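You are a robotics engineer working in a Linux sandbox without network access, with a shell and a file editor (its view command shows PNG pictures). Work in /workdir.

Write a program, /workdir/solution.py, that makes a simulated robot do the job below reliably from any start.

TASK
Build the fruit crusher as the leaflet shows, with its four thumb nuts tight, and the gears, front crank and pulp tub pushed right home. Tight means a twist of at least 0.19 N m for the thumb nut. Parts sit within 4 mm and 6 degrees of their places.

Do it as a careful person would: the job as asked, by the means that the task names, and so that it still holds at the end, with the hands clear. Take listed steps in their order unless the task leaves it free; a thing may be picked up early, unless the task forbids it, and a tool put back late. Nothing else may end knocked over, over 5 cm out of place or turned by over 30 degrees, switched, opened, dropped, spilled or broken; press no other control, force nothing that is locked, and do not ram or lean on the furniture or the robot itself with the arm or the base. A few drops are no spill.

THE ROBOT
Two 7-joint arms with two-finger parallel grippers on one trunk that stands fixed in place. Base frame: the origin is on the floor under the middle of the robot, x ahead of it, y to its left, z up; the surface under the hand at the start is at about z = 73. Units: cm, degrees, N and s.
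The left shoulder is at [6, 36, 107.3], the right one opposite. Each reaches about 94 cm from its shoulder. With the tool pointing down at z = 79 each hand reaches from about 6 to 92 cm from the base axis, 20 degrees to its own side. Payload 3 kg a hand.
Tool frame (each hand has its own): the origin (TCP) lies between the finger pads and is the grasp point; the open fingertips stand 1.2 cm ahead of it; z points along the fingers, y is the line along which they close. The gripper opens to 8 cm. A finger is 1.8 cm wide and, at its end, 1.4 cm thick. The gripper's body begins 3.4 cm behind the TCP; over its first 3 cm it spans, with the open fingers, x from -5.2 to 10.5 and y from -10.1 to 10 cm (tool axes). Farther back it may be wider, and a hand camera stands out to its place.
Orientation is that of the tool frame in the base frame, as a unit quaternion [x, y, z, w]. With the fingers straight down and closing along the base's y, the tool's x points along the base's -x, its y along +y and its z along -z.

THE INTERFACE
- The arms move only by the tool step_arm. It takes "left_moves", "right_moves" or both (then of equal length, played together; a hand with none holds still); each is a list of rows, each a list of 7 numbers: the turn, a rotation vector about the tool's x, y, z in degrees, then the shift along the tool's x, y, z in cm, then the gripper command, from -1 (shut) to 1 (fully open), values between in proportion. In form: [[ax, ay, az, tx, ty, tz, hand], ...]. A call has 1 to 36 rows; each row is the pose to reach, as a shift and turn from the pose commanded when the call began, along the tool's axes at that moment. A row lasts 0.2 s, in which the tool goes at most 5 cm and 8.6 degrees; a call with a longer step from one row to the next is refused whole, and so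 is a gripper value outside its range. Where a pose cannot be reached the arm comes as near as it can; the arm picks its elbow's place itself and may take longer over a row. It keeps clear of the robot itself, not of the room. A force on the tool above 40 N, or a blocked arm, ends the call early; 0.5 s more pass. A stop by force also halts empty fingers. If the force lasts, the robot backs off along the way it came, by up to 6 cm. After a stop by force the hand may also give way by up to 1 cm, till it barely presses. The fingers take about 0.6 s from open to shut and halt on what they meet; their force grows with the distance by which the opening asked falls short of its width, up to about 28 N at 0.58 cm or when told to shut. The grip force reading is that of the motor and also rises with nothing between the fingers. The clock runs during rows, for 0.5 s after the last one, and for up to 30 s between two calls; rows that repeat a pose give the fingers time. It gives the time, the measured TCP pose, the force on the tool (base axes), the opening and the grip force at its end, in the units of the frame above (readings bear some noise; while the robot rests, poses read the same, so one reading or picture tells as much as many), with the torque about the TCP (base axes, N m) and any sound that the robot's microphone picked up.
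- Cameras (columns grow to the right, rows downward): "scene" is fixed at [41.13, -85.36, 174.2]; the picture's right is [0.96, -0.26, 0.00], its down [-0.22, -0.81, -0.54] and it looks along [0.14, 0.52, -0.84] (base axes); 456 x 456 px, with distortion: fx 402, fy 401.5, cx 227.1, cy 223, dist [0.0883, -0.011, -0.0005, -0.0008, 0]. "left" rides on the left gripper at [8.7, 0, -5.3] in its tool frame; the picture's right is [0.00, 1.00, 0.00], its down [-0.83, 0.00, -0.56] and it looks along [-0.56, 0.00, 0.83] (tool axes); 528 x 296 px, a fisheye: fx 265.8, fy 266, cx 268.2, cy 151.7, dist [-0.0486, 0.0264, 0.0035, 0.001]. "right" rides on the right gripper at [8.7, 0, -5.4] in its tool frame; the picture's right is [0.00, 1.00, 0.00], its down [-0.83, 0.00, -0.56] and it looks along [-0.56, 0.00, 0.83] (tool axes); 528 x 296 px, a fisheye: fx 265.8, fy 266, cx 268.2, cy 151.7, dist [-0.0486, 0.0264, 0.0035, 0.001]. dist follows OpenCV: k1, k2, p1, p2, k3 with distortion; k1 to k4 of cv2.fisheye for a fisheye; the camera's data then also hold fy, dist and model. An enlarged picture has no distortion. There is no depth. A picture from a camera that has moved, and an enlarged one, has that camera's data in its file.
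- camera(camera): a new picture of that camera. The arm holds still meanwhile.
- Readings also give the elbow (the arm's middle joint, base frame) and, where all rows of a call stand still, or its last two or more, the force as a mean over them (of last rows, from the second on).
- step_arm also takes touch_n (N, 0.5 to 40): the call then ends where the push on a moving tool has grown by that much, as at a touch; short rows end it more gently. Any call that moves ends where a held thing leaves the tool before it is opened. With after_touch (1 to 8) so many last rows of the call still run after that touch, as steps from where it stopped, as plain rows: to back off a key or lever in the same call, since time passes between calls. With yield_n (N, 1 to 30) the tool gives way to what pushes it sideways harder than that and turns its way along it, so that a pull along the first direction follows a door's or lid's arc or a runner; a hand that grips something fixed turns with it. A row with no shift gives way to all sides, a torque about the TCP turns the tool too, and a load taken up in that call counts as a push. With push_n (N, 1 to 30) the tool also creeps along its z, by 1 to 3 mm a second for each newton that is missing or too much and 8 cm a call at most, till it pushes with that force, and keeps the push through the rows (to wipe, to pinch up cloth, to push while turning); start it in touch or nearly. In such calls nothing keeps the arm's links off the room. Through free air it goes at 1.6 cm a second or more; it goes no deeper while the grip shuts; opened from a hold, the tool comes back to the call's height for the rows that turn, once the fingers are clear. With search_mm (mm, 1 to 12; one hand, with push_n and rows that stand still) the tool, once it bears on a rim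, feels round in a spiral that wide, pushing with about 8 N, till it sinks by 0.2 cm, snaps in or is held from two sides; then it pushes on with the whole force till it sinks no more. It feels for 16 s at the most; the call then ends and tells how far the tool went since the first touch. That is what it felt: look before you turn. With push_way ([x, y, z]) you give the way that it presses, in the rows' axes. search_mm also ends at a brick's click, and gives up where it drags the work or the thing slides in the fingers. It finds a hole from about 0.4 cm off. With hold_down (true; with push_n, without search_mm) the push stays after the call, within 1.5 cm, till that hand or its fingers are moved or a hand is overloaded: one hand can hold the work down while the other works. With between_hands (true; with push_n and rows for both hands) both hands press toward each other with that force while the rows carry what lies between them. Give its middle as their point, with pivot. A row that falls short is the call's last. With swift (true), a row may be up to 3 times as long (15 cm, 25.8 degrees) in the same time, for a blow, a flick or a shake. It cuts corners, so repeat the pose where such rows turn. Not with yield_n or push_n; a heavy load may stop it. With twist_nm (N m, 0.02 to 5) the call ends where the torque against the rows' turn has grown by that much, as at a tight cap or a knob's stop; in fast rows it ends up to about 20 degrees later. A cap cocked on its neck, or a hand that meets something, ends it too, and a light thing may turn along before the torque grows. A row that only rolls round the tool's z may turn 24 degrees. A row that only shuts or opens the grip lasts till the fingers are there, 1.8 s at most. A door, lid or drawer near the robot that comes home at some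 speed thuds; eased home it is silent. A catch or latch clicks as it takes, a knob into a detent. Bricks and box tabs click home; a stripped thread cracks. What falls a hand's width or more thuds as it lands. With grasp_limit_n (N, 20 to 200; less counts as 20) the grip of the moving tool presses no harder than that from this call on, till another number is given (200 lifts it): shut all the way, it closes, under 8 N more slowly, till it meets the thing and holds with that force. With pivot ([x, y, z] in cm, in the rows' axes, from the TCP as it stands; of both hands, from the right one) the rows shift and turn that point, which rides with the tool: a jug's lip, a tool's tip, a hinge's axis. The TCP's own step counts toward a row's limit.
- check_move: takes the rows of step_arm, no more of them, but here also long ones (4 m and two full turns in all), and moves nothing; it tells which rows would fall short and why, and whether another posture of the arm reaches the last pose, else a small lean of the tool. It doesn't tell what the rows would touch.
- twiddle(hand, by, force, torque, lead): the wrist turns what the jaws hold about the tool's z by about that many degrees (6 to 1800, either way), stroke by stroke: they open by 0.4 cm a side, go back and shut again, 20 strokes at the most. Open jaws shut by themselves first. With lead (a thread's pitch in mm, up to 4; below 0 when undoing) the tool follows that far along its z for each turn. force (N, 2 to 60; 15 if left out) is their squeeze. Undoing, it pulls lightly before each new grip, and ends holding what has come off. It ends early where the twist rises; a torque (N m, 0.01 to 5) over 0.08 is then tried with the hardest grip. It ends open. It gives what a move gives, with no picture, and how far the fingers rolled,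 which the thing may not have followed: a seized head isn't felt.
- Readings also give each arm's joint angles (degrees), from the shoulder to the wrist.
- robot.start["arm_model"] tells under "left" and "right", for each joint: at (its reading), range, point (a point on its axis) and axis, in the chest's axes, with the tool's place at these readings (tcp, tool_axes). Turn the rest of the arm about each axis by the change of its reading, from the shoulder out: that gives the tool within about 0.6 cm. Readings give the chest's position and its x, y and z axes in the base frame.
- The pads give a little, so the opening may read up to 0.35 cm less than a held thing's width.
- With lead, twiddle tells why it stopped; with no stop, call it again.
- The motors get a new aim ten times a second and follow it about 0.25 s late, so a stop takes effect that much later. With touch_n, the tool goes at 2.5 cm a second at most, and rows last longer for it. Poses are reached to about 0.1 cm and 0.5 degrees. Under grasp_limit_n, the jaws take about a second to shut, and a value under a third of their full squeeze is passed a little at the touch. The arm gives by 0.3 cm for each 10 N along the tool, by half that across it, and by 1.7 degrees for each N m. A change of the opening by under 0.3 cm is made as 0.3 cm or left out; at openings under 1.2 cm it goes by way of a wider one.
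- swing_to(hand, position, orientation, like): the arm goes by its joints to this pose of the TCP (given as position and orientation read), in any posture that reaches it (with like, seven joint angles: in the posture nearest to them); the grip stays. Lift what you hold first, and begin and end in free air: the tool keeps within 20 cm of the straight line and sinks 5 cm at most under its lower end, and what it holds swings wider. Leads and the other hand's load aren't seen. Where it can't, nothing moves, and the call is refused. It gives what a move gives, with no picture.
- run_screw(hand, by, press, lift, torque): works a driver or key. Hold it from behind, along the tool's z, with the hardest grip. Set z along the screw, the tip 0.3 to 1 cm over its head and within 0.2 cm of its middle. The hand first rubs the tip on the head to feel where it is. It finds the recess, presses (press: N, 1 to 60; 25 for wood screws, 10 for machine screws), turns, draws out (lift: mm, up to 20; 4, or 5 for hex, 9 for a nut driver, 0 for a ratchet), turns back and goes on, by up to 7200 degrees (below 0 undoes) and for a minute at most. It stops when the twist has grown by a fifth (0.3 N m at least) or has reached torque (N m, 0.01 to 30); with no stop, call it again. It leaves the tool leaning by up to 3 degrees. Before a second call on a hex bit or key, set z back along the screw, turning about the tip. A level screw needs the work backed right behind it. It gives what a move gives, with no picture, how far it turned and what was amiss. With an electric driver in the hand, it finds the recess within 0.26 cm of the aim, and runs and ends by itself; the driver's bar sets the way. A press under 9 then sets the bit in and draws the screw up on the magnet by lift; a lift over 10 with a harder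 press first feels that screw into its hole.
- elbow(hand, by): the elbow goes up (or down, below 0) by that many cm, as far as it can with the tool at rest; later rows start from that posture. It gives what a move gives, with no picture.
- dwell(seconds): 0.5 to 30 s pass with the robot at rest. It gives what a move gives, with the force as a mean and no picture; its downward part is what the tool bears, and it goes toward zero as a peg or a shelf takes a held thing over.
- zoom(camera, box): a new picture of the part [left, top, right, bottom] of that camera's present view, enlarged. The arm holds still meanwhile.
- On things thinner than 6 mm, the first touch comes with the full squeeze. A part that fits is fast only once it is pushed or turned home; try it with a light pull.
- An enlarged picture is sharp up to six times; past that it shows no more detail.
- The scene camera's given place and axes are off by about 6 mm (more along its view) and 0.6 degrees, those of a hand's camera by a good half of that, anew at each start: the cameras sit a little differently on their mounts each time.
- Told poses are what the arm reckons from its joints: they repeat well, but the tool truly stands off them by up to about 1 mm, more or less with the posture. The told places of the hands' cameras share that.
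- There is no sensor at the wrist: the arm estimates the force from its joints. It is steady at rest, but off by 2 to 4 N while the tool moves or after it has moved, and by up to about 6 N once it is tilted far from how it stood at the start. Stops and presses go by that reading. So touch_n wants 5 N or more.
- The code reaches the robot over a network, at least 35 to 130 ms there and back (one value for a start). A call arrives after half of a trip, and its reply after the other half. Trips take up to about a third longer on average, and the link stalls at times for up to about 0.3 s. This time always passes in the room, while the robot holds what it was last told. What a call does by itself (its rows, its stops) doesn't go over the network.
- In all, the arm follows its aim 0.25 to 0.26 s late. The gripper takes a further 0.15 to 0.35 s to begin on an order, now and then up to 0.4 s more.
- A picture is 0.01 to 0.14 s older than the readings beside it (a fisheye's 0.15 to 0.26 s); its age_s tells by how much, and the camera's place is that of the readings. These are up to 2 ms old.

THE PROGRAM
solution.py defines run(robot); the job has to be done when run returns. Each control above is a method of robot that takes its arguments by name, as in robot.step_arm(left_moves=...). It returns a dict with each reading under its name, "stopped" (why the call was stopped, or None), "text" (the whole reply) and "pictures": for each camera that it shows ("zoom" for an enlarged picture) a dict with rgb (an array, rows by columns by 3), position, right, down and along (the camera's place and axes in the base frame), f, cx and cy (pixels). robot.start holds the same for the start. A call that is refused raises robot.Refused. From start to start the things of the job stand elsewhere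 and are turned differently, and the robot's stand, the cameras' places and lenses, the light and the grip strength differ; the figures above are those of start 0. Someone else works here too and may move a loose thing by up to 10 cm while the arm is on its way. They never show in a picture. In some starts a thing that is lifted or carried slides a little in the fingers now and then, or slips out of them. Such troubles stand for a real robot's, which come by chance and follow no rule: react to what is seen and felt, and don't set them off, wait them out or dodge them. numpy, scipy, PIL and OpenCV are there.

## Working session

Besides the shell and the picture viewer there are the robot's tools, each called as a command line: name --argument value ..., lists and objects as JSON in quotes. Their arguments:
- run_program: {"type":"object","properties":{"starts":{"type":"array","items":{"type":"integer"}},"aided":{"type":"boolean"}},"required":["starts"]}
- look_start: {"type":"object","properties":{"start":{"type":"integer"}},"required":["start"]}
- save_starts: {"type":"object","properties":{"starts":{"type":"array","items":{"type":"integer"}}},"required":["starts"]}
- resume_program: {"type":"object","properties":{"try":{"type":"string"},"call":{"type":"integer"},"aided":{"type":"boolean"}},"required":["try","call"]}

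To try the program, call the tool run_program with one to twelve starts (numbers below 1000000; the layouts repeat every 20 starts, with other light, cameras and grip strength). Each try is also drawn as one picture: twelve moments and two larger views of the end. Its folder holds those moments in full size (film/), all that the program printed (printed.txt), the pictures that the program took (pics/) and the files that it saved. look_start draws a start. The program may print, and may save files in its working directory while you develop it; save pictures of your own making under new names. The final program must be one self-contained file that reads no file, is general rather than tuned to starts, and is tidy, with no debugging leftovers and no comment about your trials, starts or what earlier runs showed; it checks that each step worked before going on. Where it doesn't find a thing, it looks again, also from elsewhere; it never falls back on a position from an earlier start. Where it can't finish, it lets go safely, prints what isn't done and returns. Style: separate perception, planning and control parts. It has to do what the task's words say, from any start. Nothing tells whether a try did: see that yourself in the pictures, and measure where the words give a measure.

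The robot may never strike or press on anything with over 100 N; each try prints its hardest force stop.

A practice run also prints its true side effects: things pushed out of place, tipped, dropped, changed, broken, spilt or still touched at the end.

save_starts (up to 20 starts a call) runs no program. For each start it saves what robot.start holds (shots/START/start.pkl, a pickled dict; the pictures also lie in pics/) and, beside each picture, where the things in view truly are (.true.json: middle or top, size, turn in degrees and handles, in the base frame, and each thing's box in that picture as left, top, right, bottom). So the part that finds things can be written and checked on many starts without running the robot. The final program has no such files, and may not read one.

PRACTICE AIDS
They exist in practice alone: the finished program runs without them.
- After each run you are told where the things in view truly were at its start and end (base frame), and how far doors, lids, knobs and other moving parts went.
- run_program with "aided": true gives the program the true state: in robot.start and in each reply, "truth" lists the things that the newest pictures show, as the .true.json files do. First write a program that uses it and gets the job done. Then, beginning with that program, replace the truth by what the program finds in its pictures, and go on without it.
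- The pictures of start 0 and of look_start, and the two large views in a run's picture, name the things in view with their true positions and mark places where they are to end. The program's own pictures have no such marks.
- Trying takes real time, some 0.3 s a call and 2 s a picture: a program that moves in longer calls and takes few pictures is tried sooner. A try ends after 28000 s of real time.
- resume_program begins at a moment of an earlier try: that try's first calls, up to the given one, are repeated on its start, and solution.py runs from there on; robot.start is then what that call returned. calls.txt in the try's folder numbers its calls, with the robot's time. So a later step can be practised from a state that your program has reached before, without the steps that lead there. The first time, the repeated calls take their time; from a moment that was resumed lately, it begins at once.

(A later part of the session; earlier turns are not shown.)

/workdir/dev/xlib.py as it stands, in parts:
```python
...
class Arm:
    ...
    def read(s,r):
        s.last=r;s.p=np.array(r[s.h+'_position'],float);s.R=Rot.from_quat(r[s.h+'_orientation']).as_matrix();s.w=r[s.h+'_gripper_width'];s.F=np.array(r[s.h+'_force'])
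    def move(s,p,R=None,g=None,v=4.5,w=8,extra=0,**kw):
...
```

```bash
cd /workdir; mkdir -p src; cat > src/10_geometry.py <<'E'
"""Builds the fruit crusher of the leaflet with a two-armed robot.

The file has six parts: geometry, the kit's models, perception, planning, control and the job.
Lengths are in cm, angles in degrees and forces in N. A pose is a 4 x 4 matrix.
"""
import itertools

import cv2
import numpy as np
from scipy.spatial import ConvexHull
from scipy.spatial.transform import Rotation

# ======================================================================================
# Geometry
# ======================================================================================

X, Y, Z = np.eye(3)


def shift(x=0.0, y=0.0, z=0.0):
    pose = np.eye(4)
    pose[:3, 3] = x, y, z
    return pose


def turn(axis, angle=1.0):
    pose = np.eye(4)
    pose[:3, :3] = cv2.Rodrigues(np.radians(np.asarray(axis, float) * angle))[0]
    return pose


def inverse(pose):
    out = np.eye(4)
    out[:3, :3] = pose[:3, :3].T
    out[:3, 3] = -pose[:3, :3].T @ pose[:3, 3]
    return out


def apply(pose, points):
    return np.asarray(points, float) @ pose[:3, :3].T + pose[:3, 3]


def from_twist(twist):
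    """The pose of six numbers: a shift, then a rotation vector."""
    return shift(*twist[:3]) @ turn(twist[3:])


def to_twist(pose):
    return np.r_[pose[:3, 3], Rotation.from_matrix(pose[:3, :3]).as_rotvec(degrees=True)]


def gap(first, second):
    """The distance and the angle between two poses."""
    twist = to_twist(inverse(first) @ second)
    return np.linalg.norm(twist[:3]), np.linalg.norm(twist[3:])


def heading(direction):
    return np.degrees(np.arctan2(direction[1], direction[0]))


def wrap(angle, period=360.0):
    return (angle + period / 2) % period - period / 2


def unit(vectors):
    return vectors / np.maximum(np.linalg.norm(vectors, axis=-1, keepdims=True), 1e-9)


def box(xs, ys, zs):
    """The corners of a box; each side is a pair of limits or a half width."""
    spans = [(-s, s) if np.isscalar(s) else s for s in (xs, ys, zs)]
    return np.array(list(itertools.product(*spans)), float)


def ring(radius, z, sides=32, phase=0.0):
    angles = np.radians(phase) + np.arange(sides) * 2 * np.pi / sides
    return np.c_[radius * np.cos(angles), radius * np.sin(angles), np.full(sides, float(z))]


def lathe(*profile, sides=32):
    """The corners of a convex body of revolution about z, from (radius, z) pairs."""
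    return np.vstack([ring(radius, z, sides) for radius, z in profile])


def square(half, z):
    return ring(half * np.sqrt(2), z, 4, 45)


class Shape:
    """A rigid thing made of convex solids.

    `marks` are closed loops on its faces, such as the rims of holes, each with its face's normal.
    """

    def __init__(self, solids, marks=(), step=0.25):
        self.solids = [np.asarray(solid, float) for solid in solids]
        self.corners = np.vstack(self.solids)
        self.radius = np.linalg.norm(self.corners, axis=1).max()
        hulls = [ConvexHull(solid) for solid in self.solids]
        faces = [np.unique(hull.equations.round(6) + 0.0, axis=0) for hull in hulls]
        self.planes = np.vstack(faces)
        self.first_plane = np.cumsum([0] + [len(f) for f in faces[:-1]])
        edges = [edge for hull in hulls for edge in self._hull_edges(hull)]
        samples = self._sample(edges, step)
        samples = samples[self._on_crease(samples)]
        loops = [(a, b, normal, normal) for loop, normal in marks
                 for a, b in zip(loop, np.roll(loop, -1, axis=0))]
        sharp = np.einsum("ij,ij->i", samples[:, 2], samples[:, 3]) < 0.92
        if loops:
            samples = np.vstack([samples, self._sample(loops, step)])
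        self.sharp = np.r_[sharp, np.ones(len(samples) - len(sharp), bool)]
        self.points, self.tangents = samples[:, 0], samples[:, 1]
        self.normals = samples[:, 2:]

    @staticmethod
    def _hull_edges(hull):
        for face, neighbours in enumerate(hull.neighbors):
            for corner, other in enumerate(neighbours):
                normals = hull.equations[[face, other], :3]
                if other > face and normals[0] @ normals[1] < 0.9999:
                    yield (*hull.points[np.delete(hull.simplices[face], corner)], *normals)

    @staticmethod
    def _sample(edges, step):
        """Rows of (point, tangent as long as the piece of edge it stands for, two normals)."""
        rows = []
        for start, end, first, second in edges:
            count = max(1, int(round(np.linalg.norm(end - start) / step)))
            piece = (end - start) / count
            rows += [(start + piece * (k + 0.5), piece, first, second) for k in range(count)]
        return np.array(rows)

    def _on_crease(self, samples):
        """False for edges that lie buried, or flush with a neighbouring solid."""
        points, first, second = samples[:, 0], samples[:, 2], samples[:, 3]
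        across, out = unit(first - second) * 0.02, unit(first + second) * 0.02
        filled = sum((self.distance(points + d) < 0).astype(int) for d in (across, -across, out))
        return filled % 2 == 0

    def distance(self, points):
        """A lower bound of each point's distance from the shape, negative inside."""
        heights = points @ self.planes[:, :3].T + self.planes[:, 3]
        return np.maximum.reduceat(heights, self.first_plane, axis=1).min(axis=1)

    def hides(self, eye, points, swell=-0.01):
        """Whether the shape, grown by `swell`, stands between the eye and each point."""
        if not len(points):
            return np.zeros(0, bool)
        heights = points @ self.planes[:, :3].T + self.planes[:, 3] - swell
        rates = (eye - points) @ self.planes[:, :3].T
        rates[np.abs(rates) < 1e-9] = 1e-9
        crossing = -heights / rates
        enter = np.maximum.reduceat(np.where(rates < 0, crossing, 0), self.first_plane, axis=1)
        leave = np.minimum.reduceat(np.where(rates > 0, crossing, 1), self.first_plane, axis=1)
        return (np.maximum(enter, 0) < np.minimum(leave, 1)).any(axis=1)

    def outline(self, eye):
        """The indices of the edge samples that show from the eye."""
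        facing = np.einsum("ijk,ik->ij", self.normals, eye - self.points) > 0
        shown = np.flatnonzero((self.sharp & facing.any(axis=1)) | (facing[:, 0] != facing[:, 1]))
        return shown[~self.hides(eye, self.points[shown])]
E
cat > src/30_view.py <<'E'


# ======================================================================================
# Perception
# ======================================================================================

class View:
    """An undistorted picture. `told` is the camera's given pose, `pose` the corrected one."""

    def __init__(self, picture, correction=np.eye(4)):
        self.rgb = np.asarray(picture["rgb"])
        self.focal = float(picture["f"])
        self.centre = np.array([picture["cx"], picture["cy"]], float)
        self.size = np.array(self.rgb.shape[1::-1])
        axes = np.c_[picture["right"], picture["down"], picture["along"]]
        self.told = shift(*picture["position"])
        self.told[:3, :3] = Rotation.from_matrix(axes).as_matrix()
        self.pose = self.told @ correction
        self.screens = []
        tone = np.sqrt(self.rgb.astype(np.float32) + 8) * 16
        self.tone = cv2.GaussianBlur(tone, (0, 0), 0.8)

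    @property
    def eye(self):
        return self.pose[:3, 3]

    def project(self, points):
        local = apply(inverse(self.pose), points)
        return local[..., :2] / np.maximum(local[..., 2:], 1e-3) * self.focal + self.centre

    def shows(self, pixels, margin=3):
        return ((pixels >= margin) & (pixels <= self.size - 1 - margin)).all(axis=-1)

    def on_level(self, pixels, z):
        """Where the rays through these pixels meet the level z."""
        flat = (np.asarray(pixels, float) - self.centre) / self.focal
        rays = np.concatenate([flat, np.ones_like(flat[..., :1])], axis=-1) @ self.pose[:3, :3].T
        return self.eye + rays * (z - self.eye[2]) / rays[..., 2:]

    def edges_of(self, shape, pose, others=()):
        """The shape's visible edge samples: indices, pixels, unit normals and lengths in pixels."""
        index = shape.outline(apply(inverse(pose), self.eye))
        index = index[self.shows(self.project(apply(pose, shape.points[index])))]
        for other, place in [*others, *self.screens]:
            back = inverse(place)
            index = index[~other.hides(apply(back, self.eye),
                                       apply(back @ pose, shape.points[index]), 0.03)]
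        pixels = self.project(apply(pose, shape.points[index]))
        along = self.project(apply(pose, shape.points[index] + shape.tangents[index])) - pixels
        return index, pixels, unit(along)[:, ::-1] * [1, -1], np.linalg.norm(along, axis=1)

    def steps_across(self, pixels, normals, reach):
        """The colour steps along each normal: their offsets in pixels and their strengths."""
        ticks = np.arange(-reach - 2, reach + 3)
        line = pixels[:, None] + normals[:, None] * ticks[:, None]
        side = (normals[:, ::-1] * [1, -1])[:, None] * 2
        rails = [cv2.remap(self.tone, (line + k * side).astype(np.float32), None,
                           cv2.INTER_LINEAR, borderMode=cv2.BORDER_REPLICATE) for k in (-1, 0, 1)]
        mean = sum(rails) / 3
        slope = np.linalg.norm(mean[:, 2:] - mean[:, :-2], axis=2) / 2
        skew = np.linalg.norm(rails[2] - rails[0], axis=2)[:, 2:-2] / 4
        before, here, after = slope[:, :-2], slope[:, 1:-1], slope[:, 2:]
        peak = (here >= before) & (here > after) & (here > 1.3) & (skew < 0.45 * here + 0.3)
        nudge = (before - after) / np.minimum(2 * (before - 2 * here + after), -1e-6)
        return ticks[2:-2] + np.clip(nudge, -0.5, 0.5), here * peak

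    def nearest_steps(self, pixels, normals, reach):
        """For each normal, the offset of the likeliest step and how far to trust it (0 to 1)."""
        offsets, strengths = self.steps_across(pixels, normals, int(np.ceil(reach)))
        trust = strengths / (strengths + 4)
        best = np.argmax(trust * np.exp(-(offsets / reach) ** 2), axis=1)
        rows = np.arange(len(pixels))
        return offsets[rows, best], trust[rows, best]
E
cat > dev/meas.py <<'E'
import json,sys,glob
from scipy.optimize import least_squares
for f in ['src/10_geometry.py','src/30_view.py']: exec(open('/workdir/'+f).read())
def load(f,corr=np.eye(4)):
    c=json.load(open(f[:-4]+'.json'));c['rgb']=cv2.imread(f)[:,:,::-1].copy();return View(c,corr)
def V(run,k,corr=np.eye(4)): return load(glob.glob(f'/workdir/runs/{run:03d}_*/pics/{k:03d}_zoom.png')[0],corr)
def draw(v,items,sc=1.15):
    im=cv2.resize(v.rgb[:,:,::-1],None,fx=sc,fy=sc,interpolation=cv2.INTER_CUBIC)
    for k,(sh,T) in enumerate(items):
        _,px,_,_=v.edges_of(sh,T,[o for j,o in enumerate(items) if j!=k])
        for p in px: cv2.circle(im,tuple(np.round(((p+.5)*sc-.5)*16).astype(int)),12,(255,0,255),-1,cv2.LINE_AA,4)
    return im
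def tile(ims,cols,out):
    ims=list(ims)
    while len(ims)%cols: ims.append(np.zeros_like(ims[0]))
    cv2.imwrite(out,np.vstack([np.hstack(ims[i:i+cols]) for i in range(0,len(ims),cols)]))
def allv(g): return np.vstack(list(g[0])+[m[0] for m in g[1]])
def bind(sh,g):
    # express each sample as a blend of two vertices
    I=np.zeros((len(sh.points),2),int);Fr=np.zeros(len(sh.points));done=np.zeros(len(sh.points),bool);o=0
    for s in list(g[0])+[m[0] for m in g[1]]:
        d=s[None]-sh.points[:,None];t=unit(sh.tangents)[:,None];al=(d*t).sum(2);off=np.linalg.norm(d-al[...,None]*t,axis=2)
        a=np.where((off<1e-6)&(al<0),al,-1e9);b=np.where((off<1e-6)&(al>0),al,1e9)
        ok=(a.max(1)>-1e8)&(b.min(1)<1e8)&~done
        I[ok,0]=a.argmax(1)[ok]+o;I[ok,1]=b.argmin(1)[ok]+o;Fr[ok]=(-a.max(1)/(b.min(1)-a.max(1)))[ok];done|=ok;o+=len(s)
    assert done.all()
    return I,Fr
def measure(make,par,fixed,T,views,reaches=(12,8,6,4,3,2,2),step=0.2,cam_sig=(.3,.3),view_sig=(.05,.1),others=(),psig=0.3,osig=(2,2,.01,.01,.01,5)):
    names=[k for k in par if k not in fixed];p0=np.array([par[k] for k in names],float);n=len(names)
    x=np.zeros(n+12+6*len(views));base=[v.pose.copy() for v in views]
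    sig=np.r_[[psig*(10 if k.startswith('ang') else 1) for k in names],osig,np.repeat(cam_sig,3),np.tile(np.repeat(view_sig,3),len(views))]
    def unpack(x):
        q=dict(par);q.update(zip(names,p0+x[:n]))
        for k,v in enumerate(views): v.pose=base[k]@from_twist(x[n+6:n+12])@from_twist(x[n+12+6*k:n+18+6*k])
        return q,shift(*T[:3,3])@from_twist(x[n:n+6])@shift(*-T[:3,3])@T
    for it,reach in enumerate(reaches):
        q,P=unpack(x);g=make(**q);sh=Shape(*g,step=step);I,Fr=bind(sh,g);C=[]
        for v in views:
            idx,px,nm,ln=v.edges_of(sh,P,others);off,tr=v.nearest_steps(px,nm,reach);ok=tr>0
            C.append((idx[ok],(px+nm*off[:,None])[ok],nm[ok],np.sqrt(tr*np.minimum(ln,6)/6)[ok]))
        s=sig.copy()
        if it<2: s[:n]*=0.003
        def res(x,raw=False):
            q,P=unpack(x);A=allv(make(**q));pts=apply(P,A[I[:,0]]*(1-Fr[:,None])+A[I[:,1]]*Fr[:,None])
            r=np.concatenate([((v.project(pts[i])-t)*nm).sum(1) for v,(i,t,nm,w) in zip(views,C)]);w=np.concatenate([c[3] for c in C])
            if raw: return r
            c=reach/4
            return np.r_[w*np.sign(r)*c*np.sqrt(np.log1p((r/c)**2)),x/s]
        x=least_squares(res,x,x_scale=s,max_nfev=6).x
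    q,P=unpack(x)
    print('med res',np.median(abs(res(x,True))).round(2),{k:round(float(q[k]),3) for k in names});print('pose',to_twist(P).round(2),'cam',x[n+6:n+12].round(3))
    print('views',x[n+12:].reshape(-1,6).std(0).round(3))
    return Shape(*make(**q),step=step),P,from_twist(x[n+6:n+12])
E
cat > dev/m_frame.py <<'E'
exec(open('/workdir/dev/meas.py').read())
def make(bx,by,bz,wx,wi,wo,wz,n0,n1,nz,ch,ci,co,cb,cz,ri,ry,rj,rz,rx,sx,sy,sr,sz,t0,t1,tz):
    S=[box(bx,by,(0,bz)),box((t0,t1),wi,(bz,tz))]
    for s in (1,-1):
        ys=(s*wi,s*wo);yc=(s*(wi+ch),s*(wo-ch))
        S.append(box(wx,ys,(bz,nz)))
        S.append(np.vstack([box(n0,ys,(nz,wz-ch)),box(n0-ch,yc,(wz,))]))
        S.append(box((s*ci,s*co),wi,(cb,cz)))
        S.append(box((s*ri,s*co),ry,(cz,rz)))
        for e in (1,-1):
            S.append(np.vstack([box((e*n1,e*wx),ys,(nz,wz-ch)),box((e*(n1+ch),e*(wx-ch)),yc,(wz,))]))
            S.append(lathe((sr,wz),(sr,sz),sides=20)+[e*sx,s*sy,0])
            S.append(box((e*rx,e*ri),(s*rj,s*ry),(cz,rz)))
    return S,[]
par=dict(bx=10.9,by=9.9,bz=1.6,wx=9.7,wi=4.7,wo=6.5,wz=12.4,n0=1.45,n1=4.05,nz=9.7,ch=.15,ci=5.45,co=6.65,cb=7.3,cz=14.5,ri=6.3,ry=4.55,rj=4.3,rz=15.2,rx=5.6,sx=8.6,sy=5.6,sr=.4,sz=14.8,t0=6.8,t1=7.6,tz=2.6)
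views=[V(5,k) for k in (4,7,9,13,15)]
sh,P,c=measure(make,par,[],shift(55,-4.9,73)@turn(Z,.4),views,reaches=(12,8,8,6,4,3,2,2))
np.save('dev/cR.npy',c)
tile([draw(v,[(sh,P)],1.7) for v in [views[1],views[2],views[3],views[4]]],2,'view/a.png')
E
time python3 dev/m_frame.py
```

```text
med res 0.26 {'bx': 10.82, 'by': 9.86, 'bz': 1.617, 'wx': 9.712, 'wi': 4.662, 'wo': 6.447, 'wz': 12.511, 'n0': 1.291, 'n1': 3.869, 'nz': 9.92, 'ch': 0.143, 'ci': 5.445, 'co': 6.649, 'cb': 7.577, 'cz': 14.5, 'ri': 6.381, 'ry': 4.568, 'rj': 4.277, 'rz': 15.143, 'rx': 5.49, 'sx': 8.489, 'sy': 5.577, 'sr': 0.341, 'sz': 14.901, 't0': 6.689, 't1': 7.485, 'tz': 2.845}
pose [ 5.485e+01 -4.960e+00  7.300e+01 -0.000e+00  0.000e+00 -7.000e-02] cam [ 0.196 -0.232  0.352  0.06  -0.101  0.089]
views [0.023 0.044 0.036 0.062 0.069 0.042]
real	0m12.665s
user	0m22.800s
sys	0m0.470s
```

View /workdir/view/a.png

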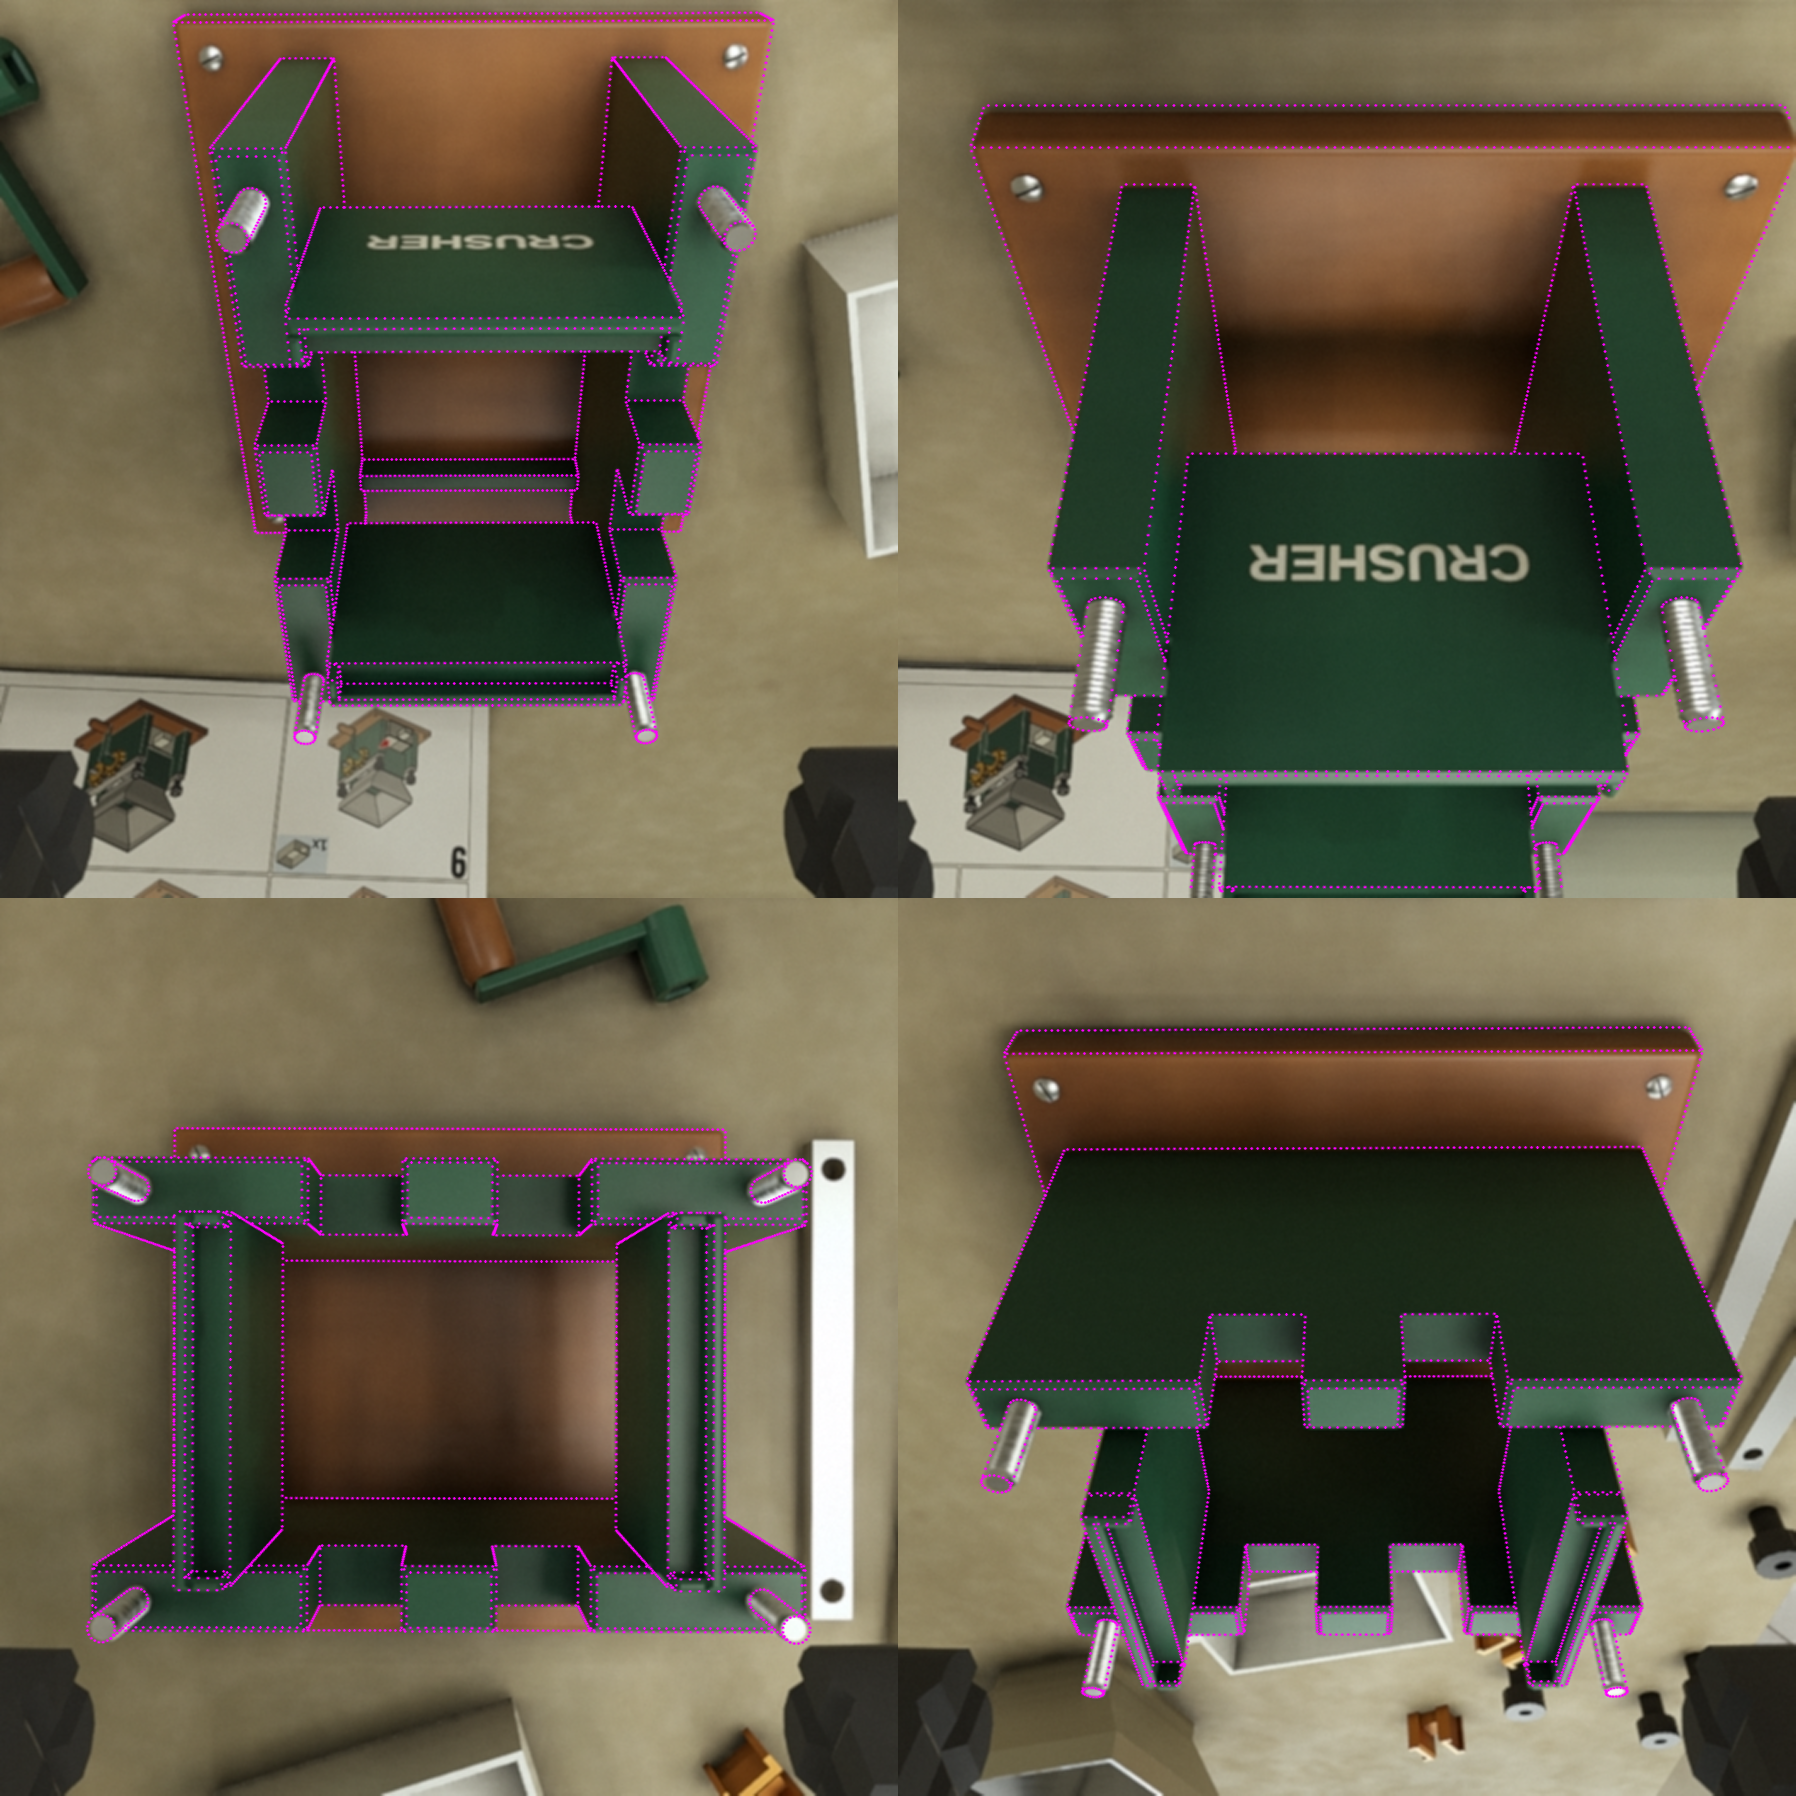

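```bash
cd /workdir; export OMP_NUM_THREADS=1 OPENBLAS_NUM_THREADS=1; cat > dev/m_parts.py <<'E'
exec(open('/workdir/dev/meas.py').read())
np.set_printoptions(suppress=True)
cR=np.load('dev/cR.npy');ims=[]
def go(name,make,par,fixed,T,ks,corr,show,**kw):
    print('==',name);views=[V(6,k,corr) for k in ks]
    sh,P,c=measure(make,par,fixed,T,views,**kw)
    ims.extend(draw(views[i],[(sh,P)]+list(kw.get('others',[])),1.0) for i in show);return sh,P,c
def block(a,b,c,d,e,h,f,ch):
    S=[box(c,e,(0,f))]
    for s in (1,-1):
        S.append(np.vstack([box((s*c,s*b),d,(0,h-ch)),box((s*(c+ch),s*b),d,(h,))]))
        for t in (1,-1): S.append(box((s*b,s*a),(t*(e+.001),t*d),(0,h)))
    return S,[]
if sys.argv[1]=='L':
    big=(40,30,20,12,8,6,4,3,2)
    _,_,cL=go('block',block,dict(a=1.65,b=1.25,c=.69,d=1.25,e=.94,h=2.6,f=.9,ch=.2),['h'],shift(45.7,22.5,73)@turn(Z,-42),(39,42,44,46),np.eye(4),[2],reaches=big,step=.06)
    np.save('dev/cL.npy',cL)
    def nut(r,h0,h,r0,rh): return [lathe((r0,0),(r0,h0)),lathe((r,h0),(r,h))],[(ring(rh,h,20),Z)]
    go('nut',nut,dict(r=1.32,h0=1.7,h=3.2,r0=.8,rh=.45),[],shift(43.9,29.4,73),(49,51),cL,[1],reaches=big[1:],step=.06,cam_sig=(.02,.02),osig=(2,2,.01,.01,.01,.01))
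    def tub(a,b,h,w,fl,hl,hw,h0,h1):
        S=[box(a,b,(0,fl)),box((-a-hl,-a),hw,(h0,h1))]
        for s in (1,-1): S+=[box(a,(s*(b-w),s*b),(fl,h)),box((s*(a-w),s*a),b-w,(fl,h))]
        return S,[]
    go('tub',tub,dict(a=6.4,b=4.3,h=5,w=.3,fl=.3,hl=3.6,hw=1.2,h0=2.2,h1=4.2),[],shift(58.8,14.7,73)@turn(Z,198)@shift(1.8),(58,61),cL,[1],reaches=big[2:],cam_sig=(.02,.02))
    def hop(a,b,h,l,w,na,nb,nh):
        S=[]
        lv=[(na,nb,0),(na,nb,nh),(a,b,l),(a,b,h)]
        for lo,hi in zip(lv,lv[1:]):
            for s in (1,-1):
                S.append(np.vstack([box((s*(x-w),s*x),y,(z,)) for x,y,z in (lo,hi)]))
                S.append(np.vstack([box(x-w,(s*(y-w),s*y),(z,)) for x,y,z in (lo,hi)]))
        return S,[]
    go('hopper',hop,dict(a=7.5,b=7,h=7.8,l=6.2,w=.3,na=6.15,nb=4.1,nh=1.2),[],shift(72.9,34.3,73)@turn(Z,110),(63,66,68),cL,[0,2],reaches=big[2:],cam_sig=(.02,.02))
    def bar(a,b,h,hx,hr): return [box(a,b,(0,h))],[(ring(hr,h,20)+[s*hx,0,0],Z) for s in (1,-1)]
    go('bar',bar,dict(a=9.7,b=.85,h=1,hx=8.5,hr=.5),['a'],shift(39.5,-5,73)@turn(Z,90),(54,56),cL,[1],reaches=big[2:],cam_sig=(.02,.02),step=.1)
    tile(ims,3,'view/a.png')
else:
    big=(20,12,8,6,4,3,2)
    AX=turn(X,-90)  # z -> +y
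    def crank(r,hl,at,aw,al,R,hr,gl,cr,cl):
        return [apply(AX,lathe((r,-hl),(r,0))),box((0,al),(-hl,-hl+at),aw),apply(AX,lathe((cr,-hl),(hr,-hl-cl),(hr,-gl+cl),(cr,-gl)))+[R,0,0]],[]
    go('crank',crank,dict(r=1.1,hl=3,at=.55,aw=.75,al=7.8,R=7,hr=1.08,gl=7.9,cr=.8,cl=.5),[],shift(50.3,-23.2,74.1)@turn(Z,20)@shift(-3.5,3.95),(28,31,33,36),cR,[3],reaches=big,cam_sig=(.02,.02),step=.1)
    def roller(r,bl,jr,j0,j1,q,e,c):
        S=[lathe((2.1,-bl),(2.1,bl),sides=12)@turn(Z,15)[:3,:3],lathe((jr,-j1),(jr,j0),sides=24),np.vstack([square(q,-j1),square(q,-e+c),square(q-c,-e)])]
        for k in range(12): S.append(apply(turn(Z,30*k),np.vstack([box((2.03,),.52,bl),box((r,),.1,bl)])))
        return [apply(AX,s) for s in S],[]
    rp=dict(r=2.45,bl=4.25,jr=.6,j0=6.9,j1=7.1,q=.42,e=10.5,c=.1)
    o=(2,2,.3,.01,5,3)
    A=go('roller',roller,rp,[],shift(52.5,-40,76.6)@turn(Z,-9)@shift(0,1.8)@turn(Y,-7.5),(9,12,14,16),cR,[],reaches=big,cam_sig=(.02,.02),step=.1,osig=o)
    B=go('roller',roller,rp,[],shift(60.8,-41.4,76.6)@turn(Z,-9)@shift(0,1.8)@turn(Y,7.5),(9,12,14,19),cR,[3],reaches=big,cam_sig=(.02,.02),step=.1,osig=o)
    def rack(a,b,h,rx,r0,r1,rz,s0,s1,sz):
        S=[box(a,b,(0,h))]
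        for s in (1,-1):
            y=(s*r0,s*r1);S+=[box(rx,y,(h,sz)),box(s0,y,(sz,rz)),box((s1,rx),y,(sz,rz)),box((-s1,-rx),y,(sz,rz))]
        return S,[]
    M=shift(*((A[1][:2,3]+B[1][:2,3])/2),73)@turn(Z,-9)
    go('rack',rack,dict(a=7.5,b=7.5,h=.8,rx=6.8,r0=4.95,r1=6.15,rz=4.1,s0=3.5,s1=4.9,sz=3),['sz'],M,(9,12,14),cR,[1,2],reaches=big[1:],cam_sig=(.02,.02),others=[A[:2],B[:2]])
    def gear(r,t,rm,rt,w0,w1,ts,q):
        S=[lathe((r,-t),(r,t),sides=36)]
        for k in range(12): S.append(apply(turn(Z,30*k),np.vstack([box((r-.1,rm),w0,ts),box((rt,),w1,ts),box((r-.1,rt),.02,t)])))
        return [apply(AX,s) for s in S],[(apply(AX,square(q,s*t)),s*Y) for s in (1,-1)]
    gp=dict(r=2.0,t=.7,rm=2.55,rt=2.95,w0=.27,w1=.11,ts=.45,q=.55)
    G=go('gear',gear,gp,[],shift(39.5,-49,77.1)@turn(Z,-1)@turn(Y,-15),(21,23,26),cR,[],reaches=big,cam_sig=(.02,.02),step=.1,osig=(2,2,.3,1,5,3))
    G2=(G[0],G[1]@shift(0,5.4))
    def grack(a,b,h,py,ox,oy,w,pz):
        S=[box(a,b,(0,h))]
        for c in (py,-py):
            for s in (1,-1): S+=[box(ox,(c+s*(oy-w),c+s*oy),(h,pz)),box((s*(ox-w),s*ox),(c-oy+w,c+oy-w),(h,pz))]
        return S,[]
    go('grack',grack,dict(a=5,b=4,h=.8,py=2.7,ox=3.5,oy=1.4,w=.4,pz=2.8)|dict(a=4,b=5),[],shift(39.55,-46.3,73)@turn(Z,-1),(21,23,26),cR,[0,2],reaches=(12,12,25,20,12,8,4,3,2),cam_sig=(.02,.02),others=[G[:2],G2],step=.1)
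    tile(ims,3,'view/b.png')
E
(python3 dev/m_parts.py L > /tmp/L.txt 2>&1 &  python3 dev/m_parts.py R > /tmp/R.txt 2>&1; wait); cat /tmp/L.txt /tmp/R.txt
```

```text
== block
med res 0.11 {'a': 1.677, 'b': 1.273, 'c': 0.706, 'd': 1.272, 'e': 0.96, 'f': 1.009, 'ch': 0.206}
pose [ 45.75  22.39  73.     0.     0.   -41.74] cam [-0.028  0.294 -0.461  0.185 -0.157 -0.184]
views [0.037 0.063 0.059 0.081 0.09  0.014]
== nut
med res 0.58 {'r': 1.331, 'h0': 1.854, 'h': 3.263, 'r0': 0.786, 'rh': 0.469}
pose [44.03 29.24 73.    0.    0.   -0.  ] cam [ 0.     0.014  0.002 -0.006 -0.001 -0.001]
views [0.022 0.028 0.076 0.06  0.017 0.014]
== tub
med res 0.19 {'a': 6.489, 'b': 4.364, 'h': 4.949, 'w': 0.302, 'fl': 0.265, 'hl': 3.6, 'hw': 1.215, 'h0': 2.512, 'h1': 4.366}
pose [  57.19   14.18   73.     -0.      0.   -162.14] cam [ 0.018 -0.007  0.001 -0.     0.007  0.002]
views [0.023 0.057 0.012 0.017 0.109 0.067]
== hopper
med res 0.07 {'a': 7.56, 'b': 7.052, 'h': 7.845, 'l': 6.23, 'w': 0.31, 'na': 6.197, 'nb': 4.239, 'nh': 1.217}
pose [ 72.92  34.3   73.     0.     0.   110.15] cam [ 0.01  -0.007  0.     0.004  0.005 -0.005]
views [0.038 0.036 0.014 0.045 0.022 0.183]
== bar
med res 0.11 {'b': 0.833, 'h': 0.968, 'hx': 8.509, 'hr': 0.502}
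pose [39.44 -5.04 73.    0.   -0.   90.  ] cam [ 0.    -0.003  0.001  0.001  0.001  0.001]
views [0.007 0.019 0.027 0.033 0.035 0.054]
== crank
med res 0.34 {'r': 1.086, 'hl': 2.872, 'at': 0.543, 'aw': 0.642, 'al': 7.726, 'R': 6.947, 'hr': 1.059, 'gl': 7.871, 'cr': 0.785, 'cl': 0.482}
pose [ 45.51 -20.62  74.1    0.    -0.    19.73] cam [-0.008 -0.004  0.     0.002  0.001  0.002]
views [0.003 0.01  0.011 0.023 0.028 0.037]
== roller
med res 0.74 {'r': 2.455, 'bl': 4.214, 'jr': 0.643, 'j0': 6.885, 'j1': 6.955, 'q': 0.451, 'e': 10.314, 'c': 0.123}
pose [ 52.67 -38.46  76.82  -0.61  -7.74  -9.58] cam [-0.023  0.028  0.036 -0.009 -0.006  0.002]
views [0.073 0.052 0.008 0.102 0.191 0.089]
== roller
med res 0.62 {'r': 2.479, 'bl': 4.266, 'jr': 0.65, 'j0': 6.978, 'j1': 7.022, 'q': 0.455, 'e': 10.407, 'c': 0.124}
pose [ 60.99 -39.65  76.64   0.64   7.41  -9.65] cam [-0.004  0.009 -0.     0.     0.004  0.001]
views [0.04  0.024 0.038 0.047 0.083 0.18 ]
== rack
med res 0.36 {'a': 7.333, 'b': 7.403, 'h': 0.758, 'rx': 6.889, 'r0': 4.913, 'r1': 6.105, 'rz': 3.941, 's0': 3.491, 's1': 4.984}
pose [ 56.85 -39.09  73.     0.    -0.    -9.42] cam [-0.008  0.016  0.001 -0.009 -0.01  -0.   ]
views [0.036 0.037 0.073 0.046 0.153 0.056]
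== gear
med res 0.38 {'r': 2.068, 't': 0.689, 'rm': 2.512, 'rt': 2.937, 'w0': 0.284, 'w1': 0.115, 'ts': 0.551, 'q': 0.593}
pose [ 39.28 -48.94  77.03   0.06 -14.79  -1.12] cam [-0.008 -0.009 -0.     0.003  0.     0.002]
views [0.016 0.02  0.031 0.044 0.025 0.031]
== grack
med res 0.4 {'a': 3.925, 'b': 4.887, 'h': 1.117, 'py': 2.623, 'ox': 3.495, 'oy': 1.234, 'w': 0.43, 'pz': 3.129}
pose [ 39.49 -46.33  72.99   0.     0.    -1.17] cam [-0.     0.031  0.005 -0.014 -0.009 -0.004]
views [0.073 0.183 0.047 0.251 0.167 0.06 ]
```

View /workdir/view/a.png

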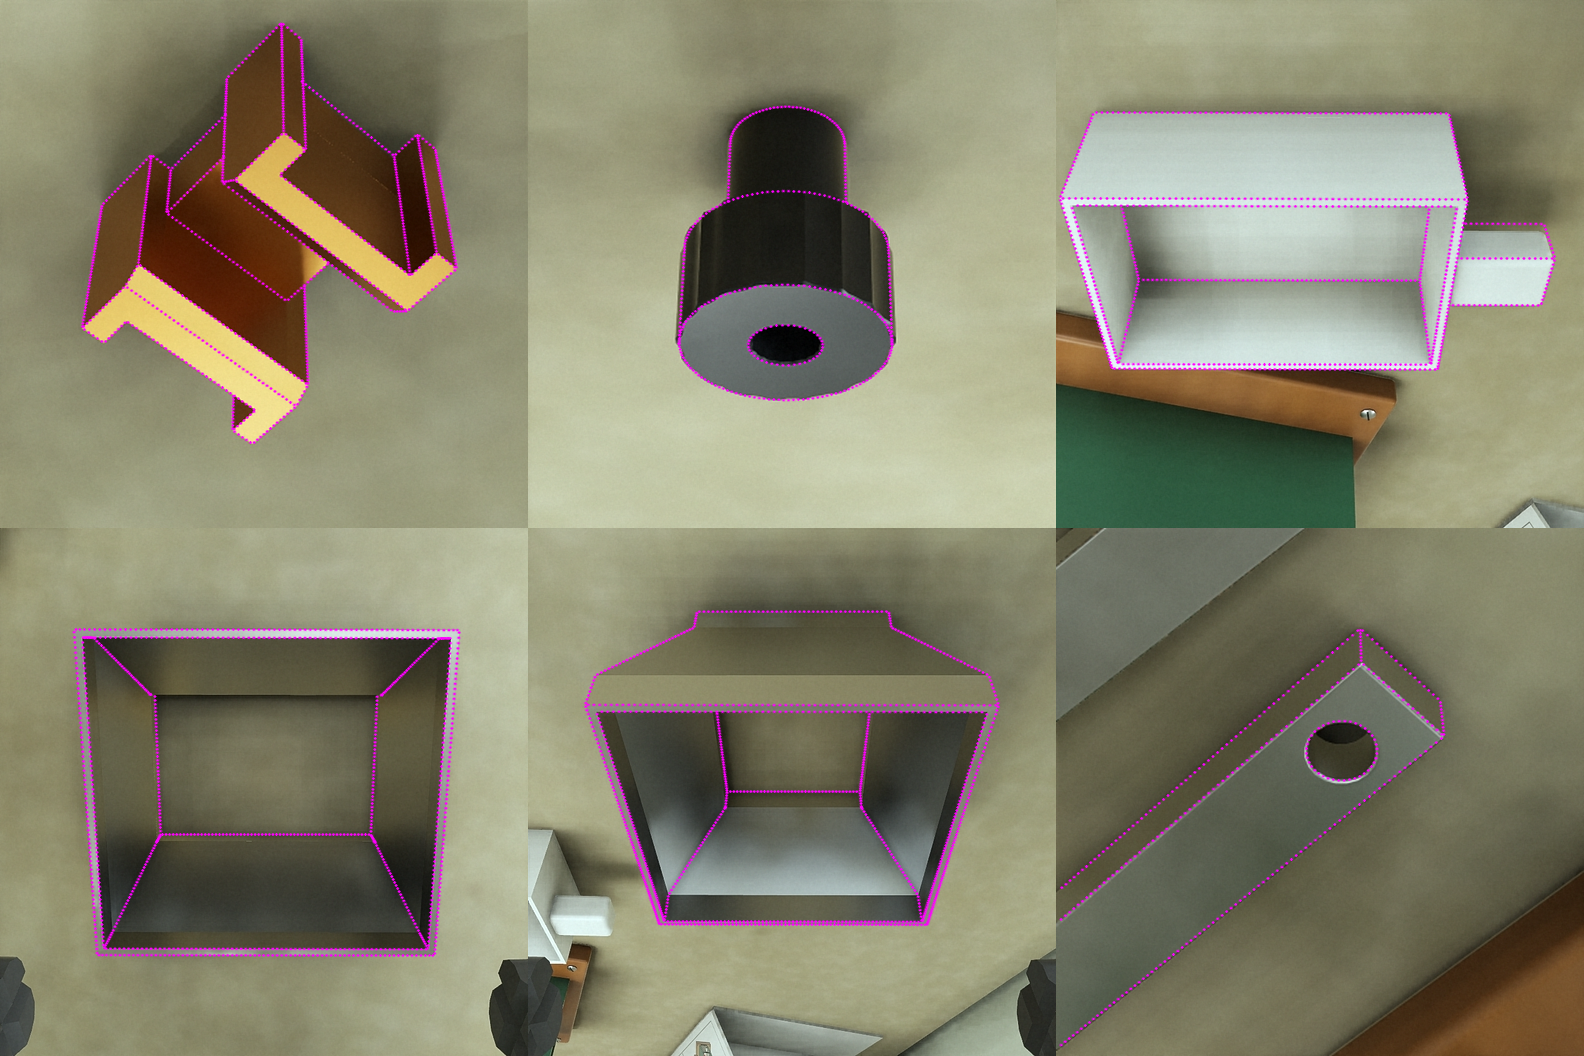

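View /workdir/view/b.png

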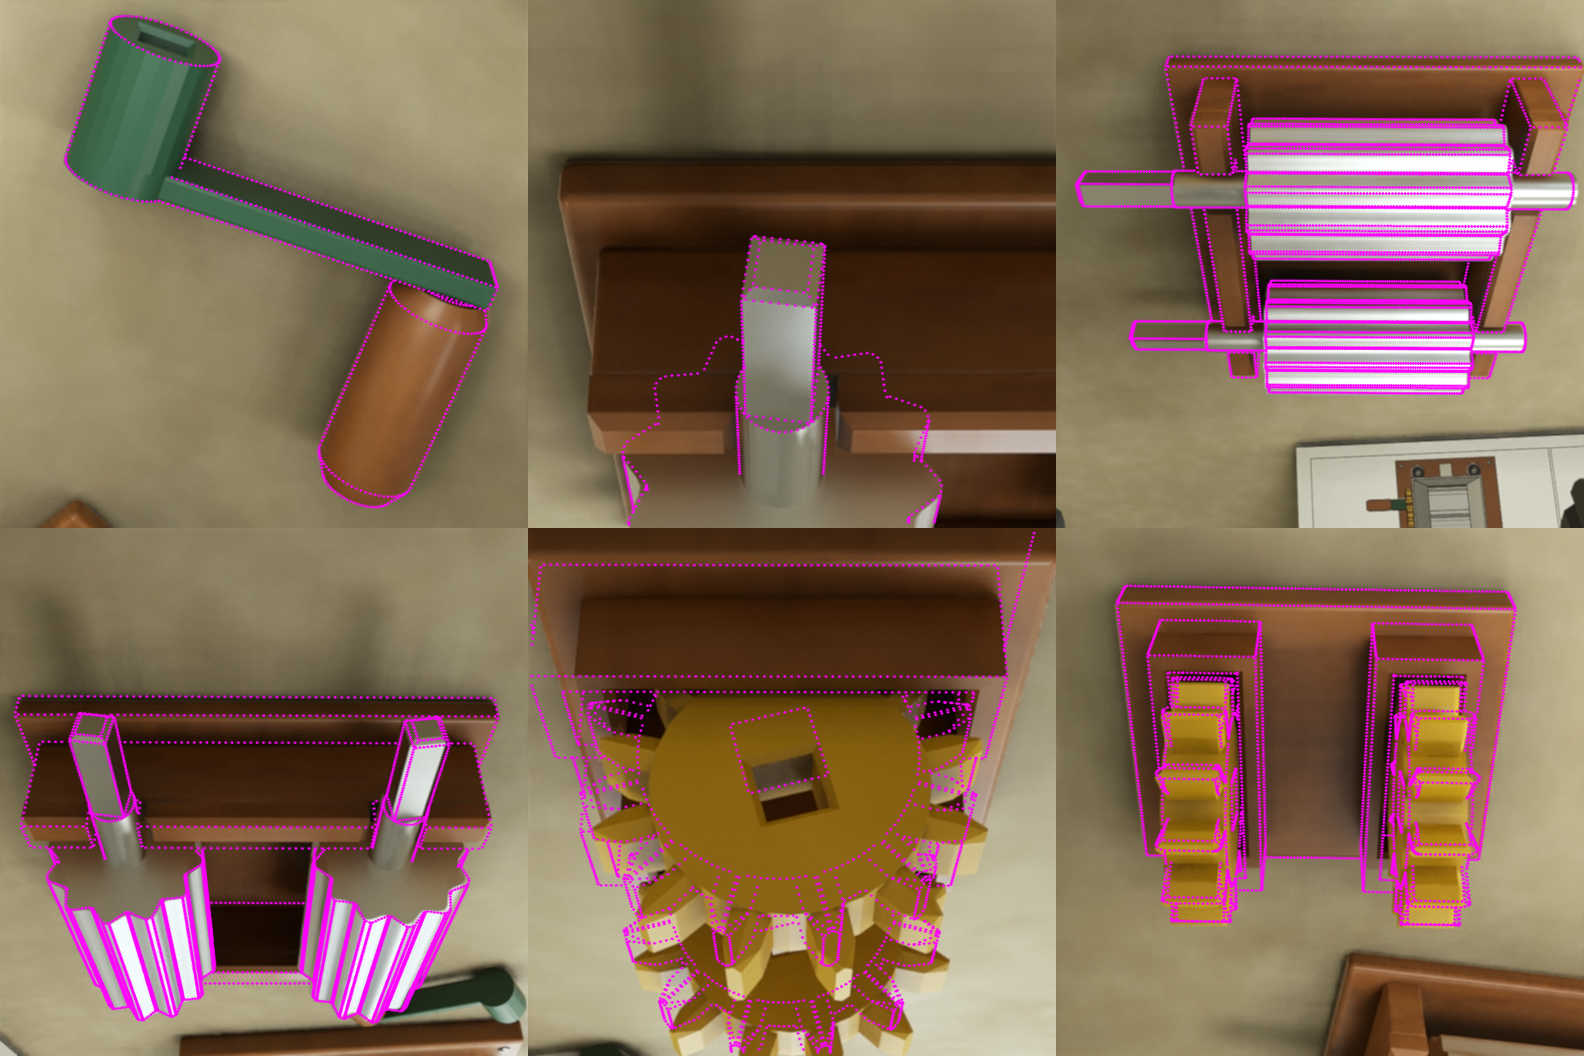

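```bash
cd /workdir; export OMP_NUM_THREADS=1 OPENBLAS_NUM_THREADS=1; python3 - <<'E'
s=open('dev/m_parts.py').read()
exec(s[:s.index("if sys.argv")])
big=(40,30,20,12,8,6,4,3,2)
go('block',block,dict(a=1.65,b=1.25,c=.69,d=1.25,e=.94,h=2.6,f=.65,ch=.2),['h','a'],shift(45.7,22.5,73)@turn(Z,-42),(39,42,44,46),np.eye(4),[2],reaches=big,step=.06)
AX=turn(X,-90)
def gear(r,t,rm,rt,w0,w1,ts,q):
    S=[lathe((r,-t),(r,t),sides=36)]
    for k in range(12): S.append(apply(turn(Z,30*k),np.vstack([box((r-.1,rm),w0,ts),box((rt,),w1,ts),box((r-.1,rt),.02,t)])))
    return [apply(AX,s) for s in S],[(apply(AX,square(q,s*t)),s*Y) for s in (1,-1)]
gp=dict(r=2.07,t=.7,rm=2.52,rt=2.95,w0=.28,w1=.11,ts=.52,q=.6)
G=go('gear',gear,gp,[],shift(39.5,-49,77.1)@turn(Z,-1)@turn(Y,-15),(21,23,26),cR,[0],reaches=(20,12,8,6,4,3,2),cam_sig=(.02,.02),step=.1,osig=(2,2,.3,1,5,3))
def grack(a,b,h,py,ox,oy,w,pz):
    S=[box(a,b,(0,h))]
    for c in (py,-py):
        for s in (1,-1): S+=[box(ox,(c+s*(oy-w),c+s*oy),(h,pz)),box((s*(ox-w),s*ox),(c-oy+w,c+oy-w),(h,pz))]
    return S,[]
def tri(obs):
    A=0;b=0
    for k,(u,v) in obs.items():
        w=V(6,k,cR);o=w.eye;d=unit(w.on_level([u%607/1.15,v%607/1.15],73)-o);M=np.eye(3)-np.outer(d,d);A=A+M;b=b+M@o
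    print(np.round(np.linalg.solve(A,b)-G[1][:3,3]*[1,1,0],2))
tri({21:(1157,1384),26:(107,150)});tri({21:(1150,1294),26:(117,121)});tri({21:(1126,1400),26:(125,165)});tri({23:(1350,1325),26:(70,85)})
go('grack',grack,dict(a=3.95,b=4.95,h=.8,py=2.7,ox=3.2,oy=1.25,w=.4,pz=2.8),[],shift(*G[1][:2,3],73)@turn(Z,-1)@shift(0,2.7),(21,23,26),cR,[0],reaches=(8,8,14,12,8,4,3,2),cam_sig=(.01,.01),view_sig=(.01,.02),others=[G[:2],(G[0],G[1]@shift(0,5.4))],step=.1)
tile(ims,3,'view/a.png')
E
```

```text
== block
med res 0.14 {'b': 1.253, 'c': 0.695, 'd': 1.254, 'e': 0.947, 'f': 1.028, 'ch': 0.203}
pose [ 45.75  22.38  73.    -0.     0.   -41.75] cam [-0.031  0.333 -0.203  0.292 -0.158 -0.189]
views [0.038 0.065 0.049 0.076 0.088 0.014]
== gear
med res 0.38 {'r': 2.068, 't': 0.689, 'rm': 2.511, 'rt': 2.937, 'w0': 0.284, 'w1': 0.115, 'ts': 0.552, 'q': 0.593}
pose [ 39.28 -48.94  77.03   0.06 -14.79  -1.12] cam [-0.008 -0.009 -0.001  0.003  0.001  0.002]
views [0.016 0.02  0.032 0.044 0.025 0.031]
[-3.18 -1.22 75.6 ]
[-3.19 -1.22 74.19]
[-2.83 -0.87 75.62]
[ 8.53 -8.71 43.54]
== grack
med res 0.39 {'a': 3.936, 'b': 4.908, 'h': 1.022, 'py': 2.663, 'ox': 3.148, 'oy': 1.275, 'w': 0.535, 'pz': 2.767}
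pose [ 39.33 -46.26  73.     0.     0.    -1.2 ] cam [-0.009 -0.026  0.     0.013 -0.005 -0.001]
views [0.011 0.021 0.003 0.034 0.018 0.005]
```

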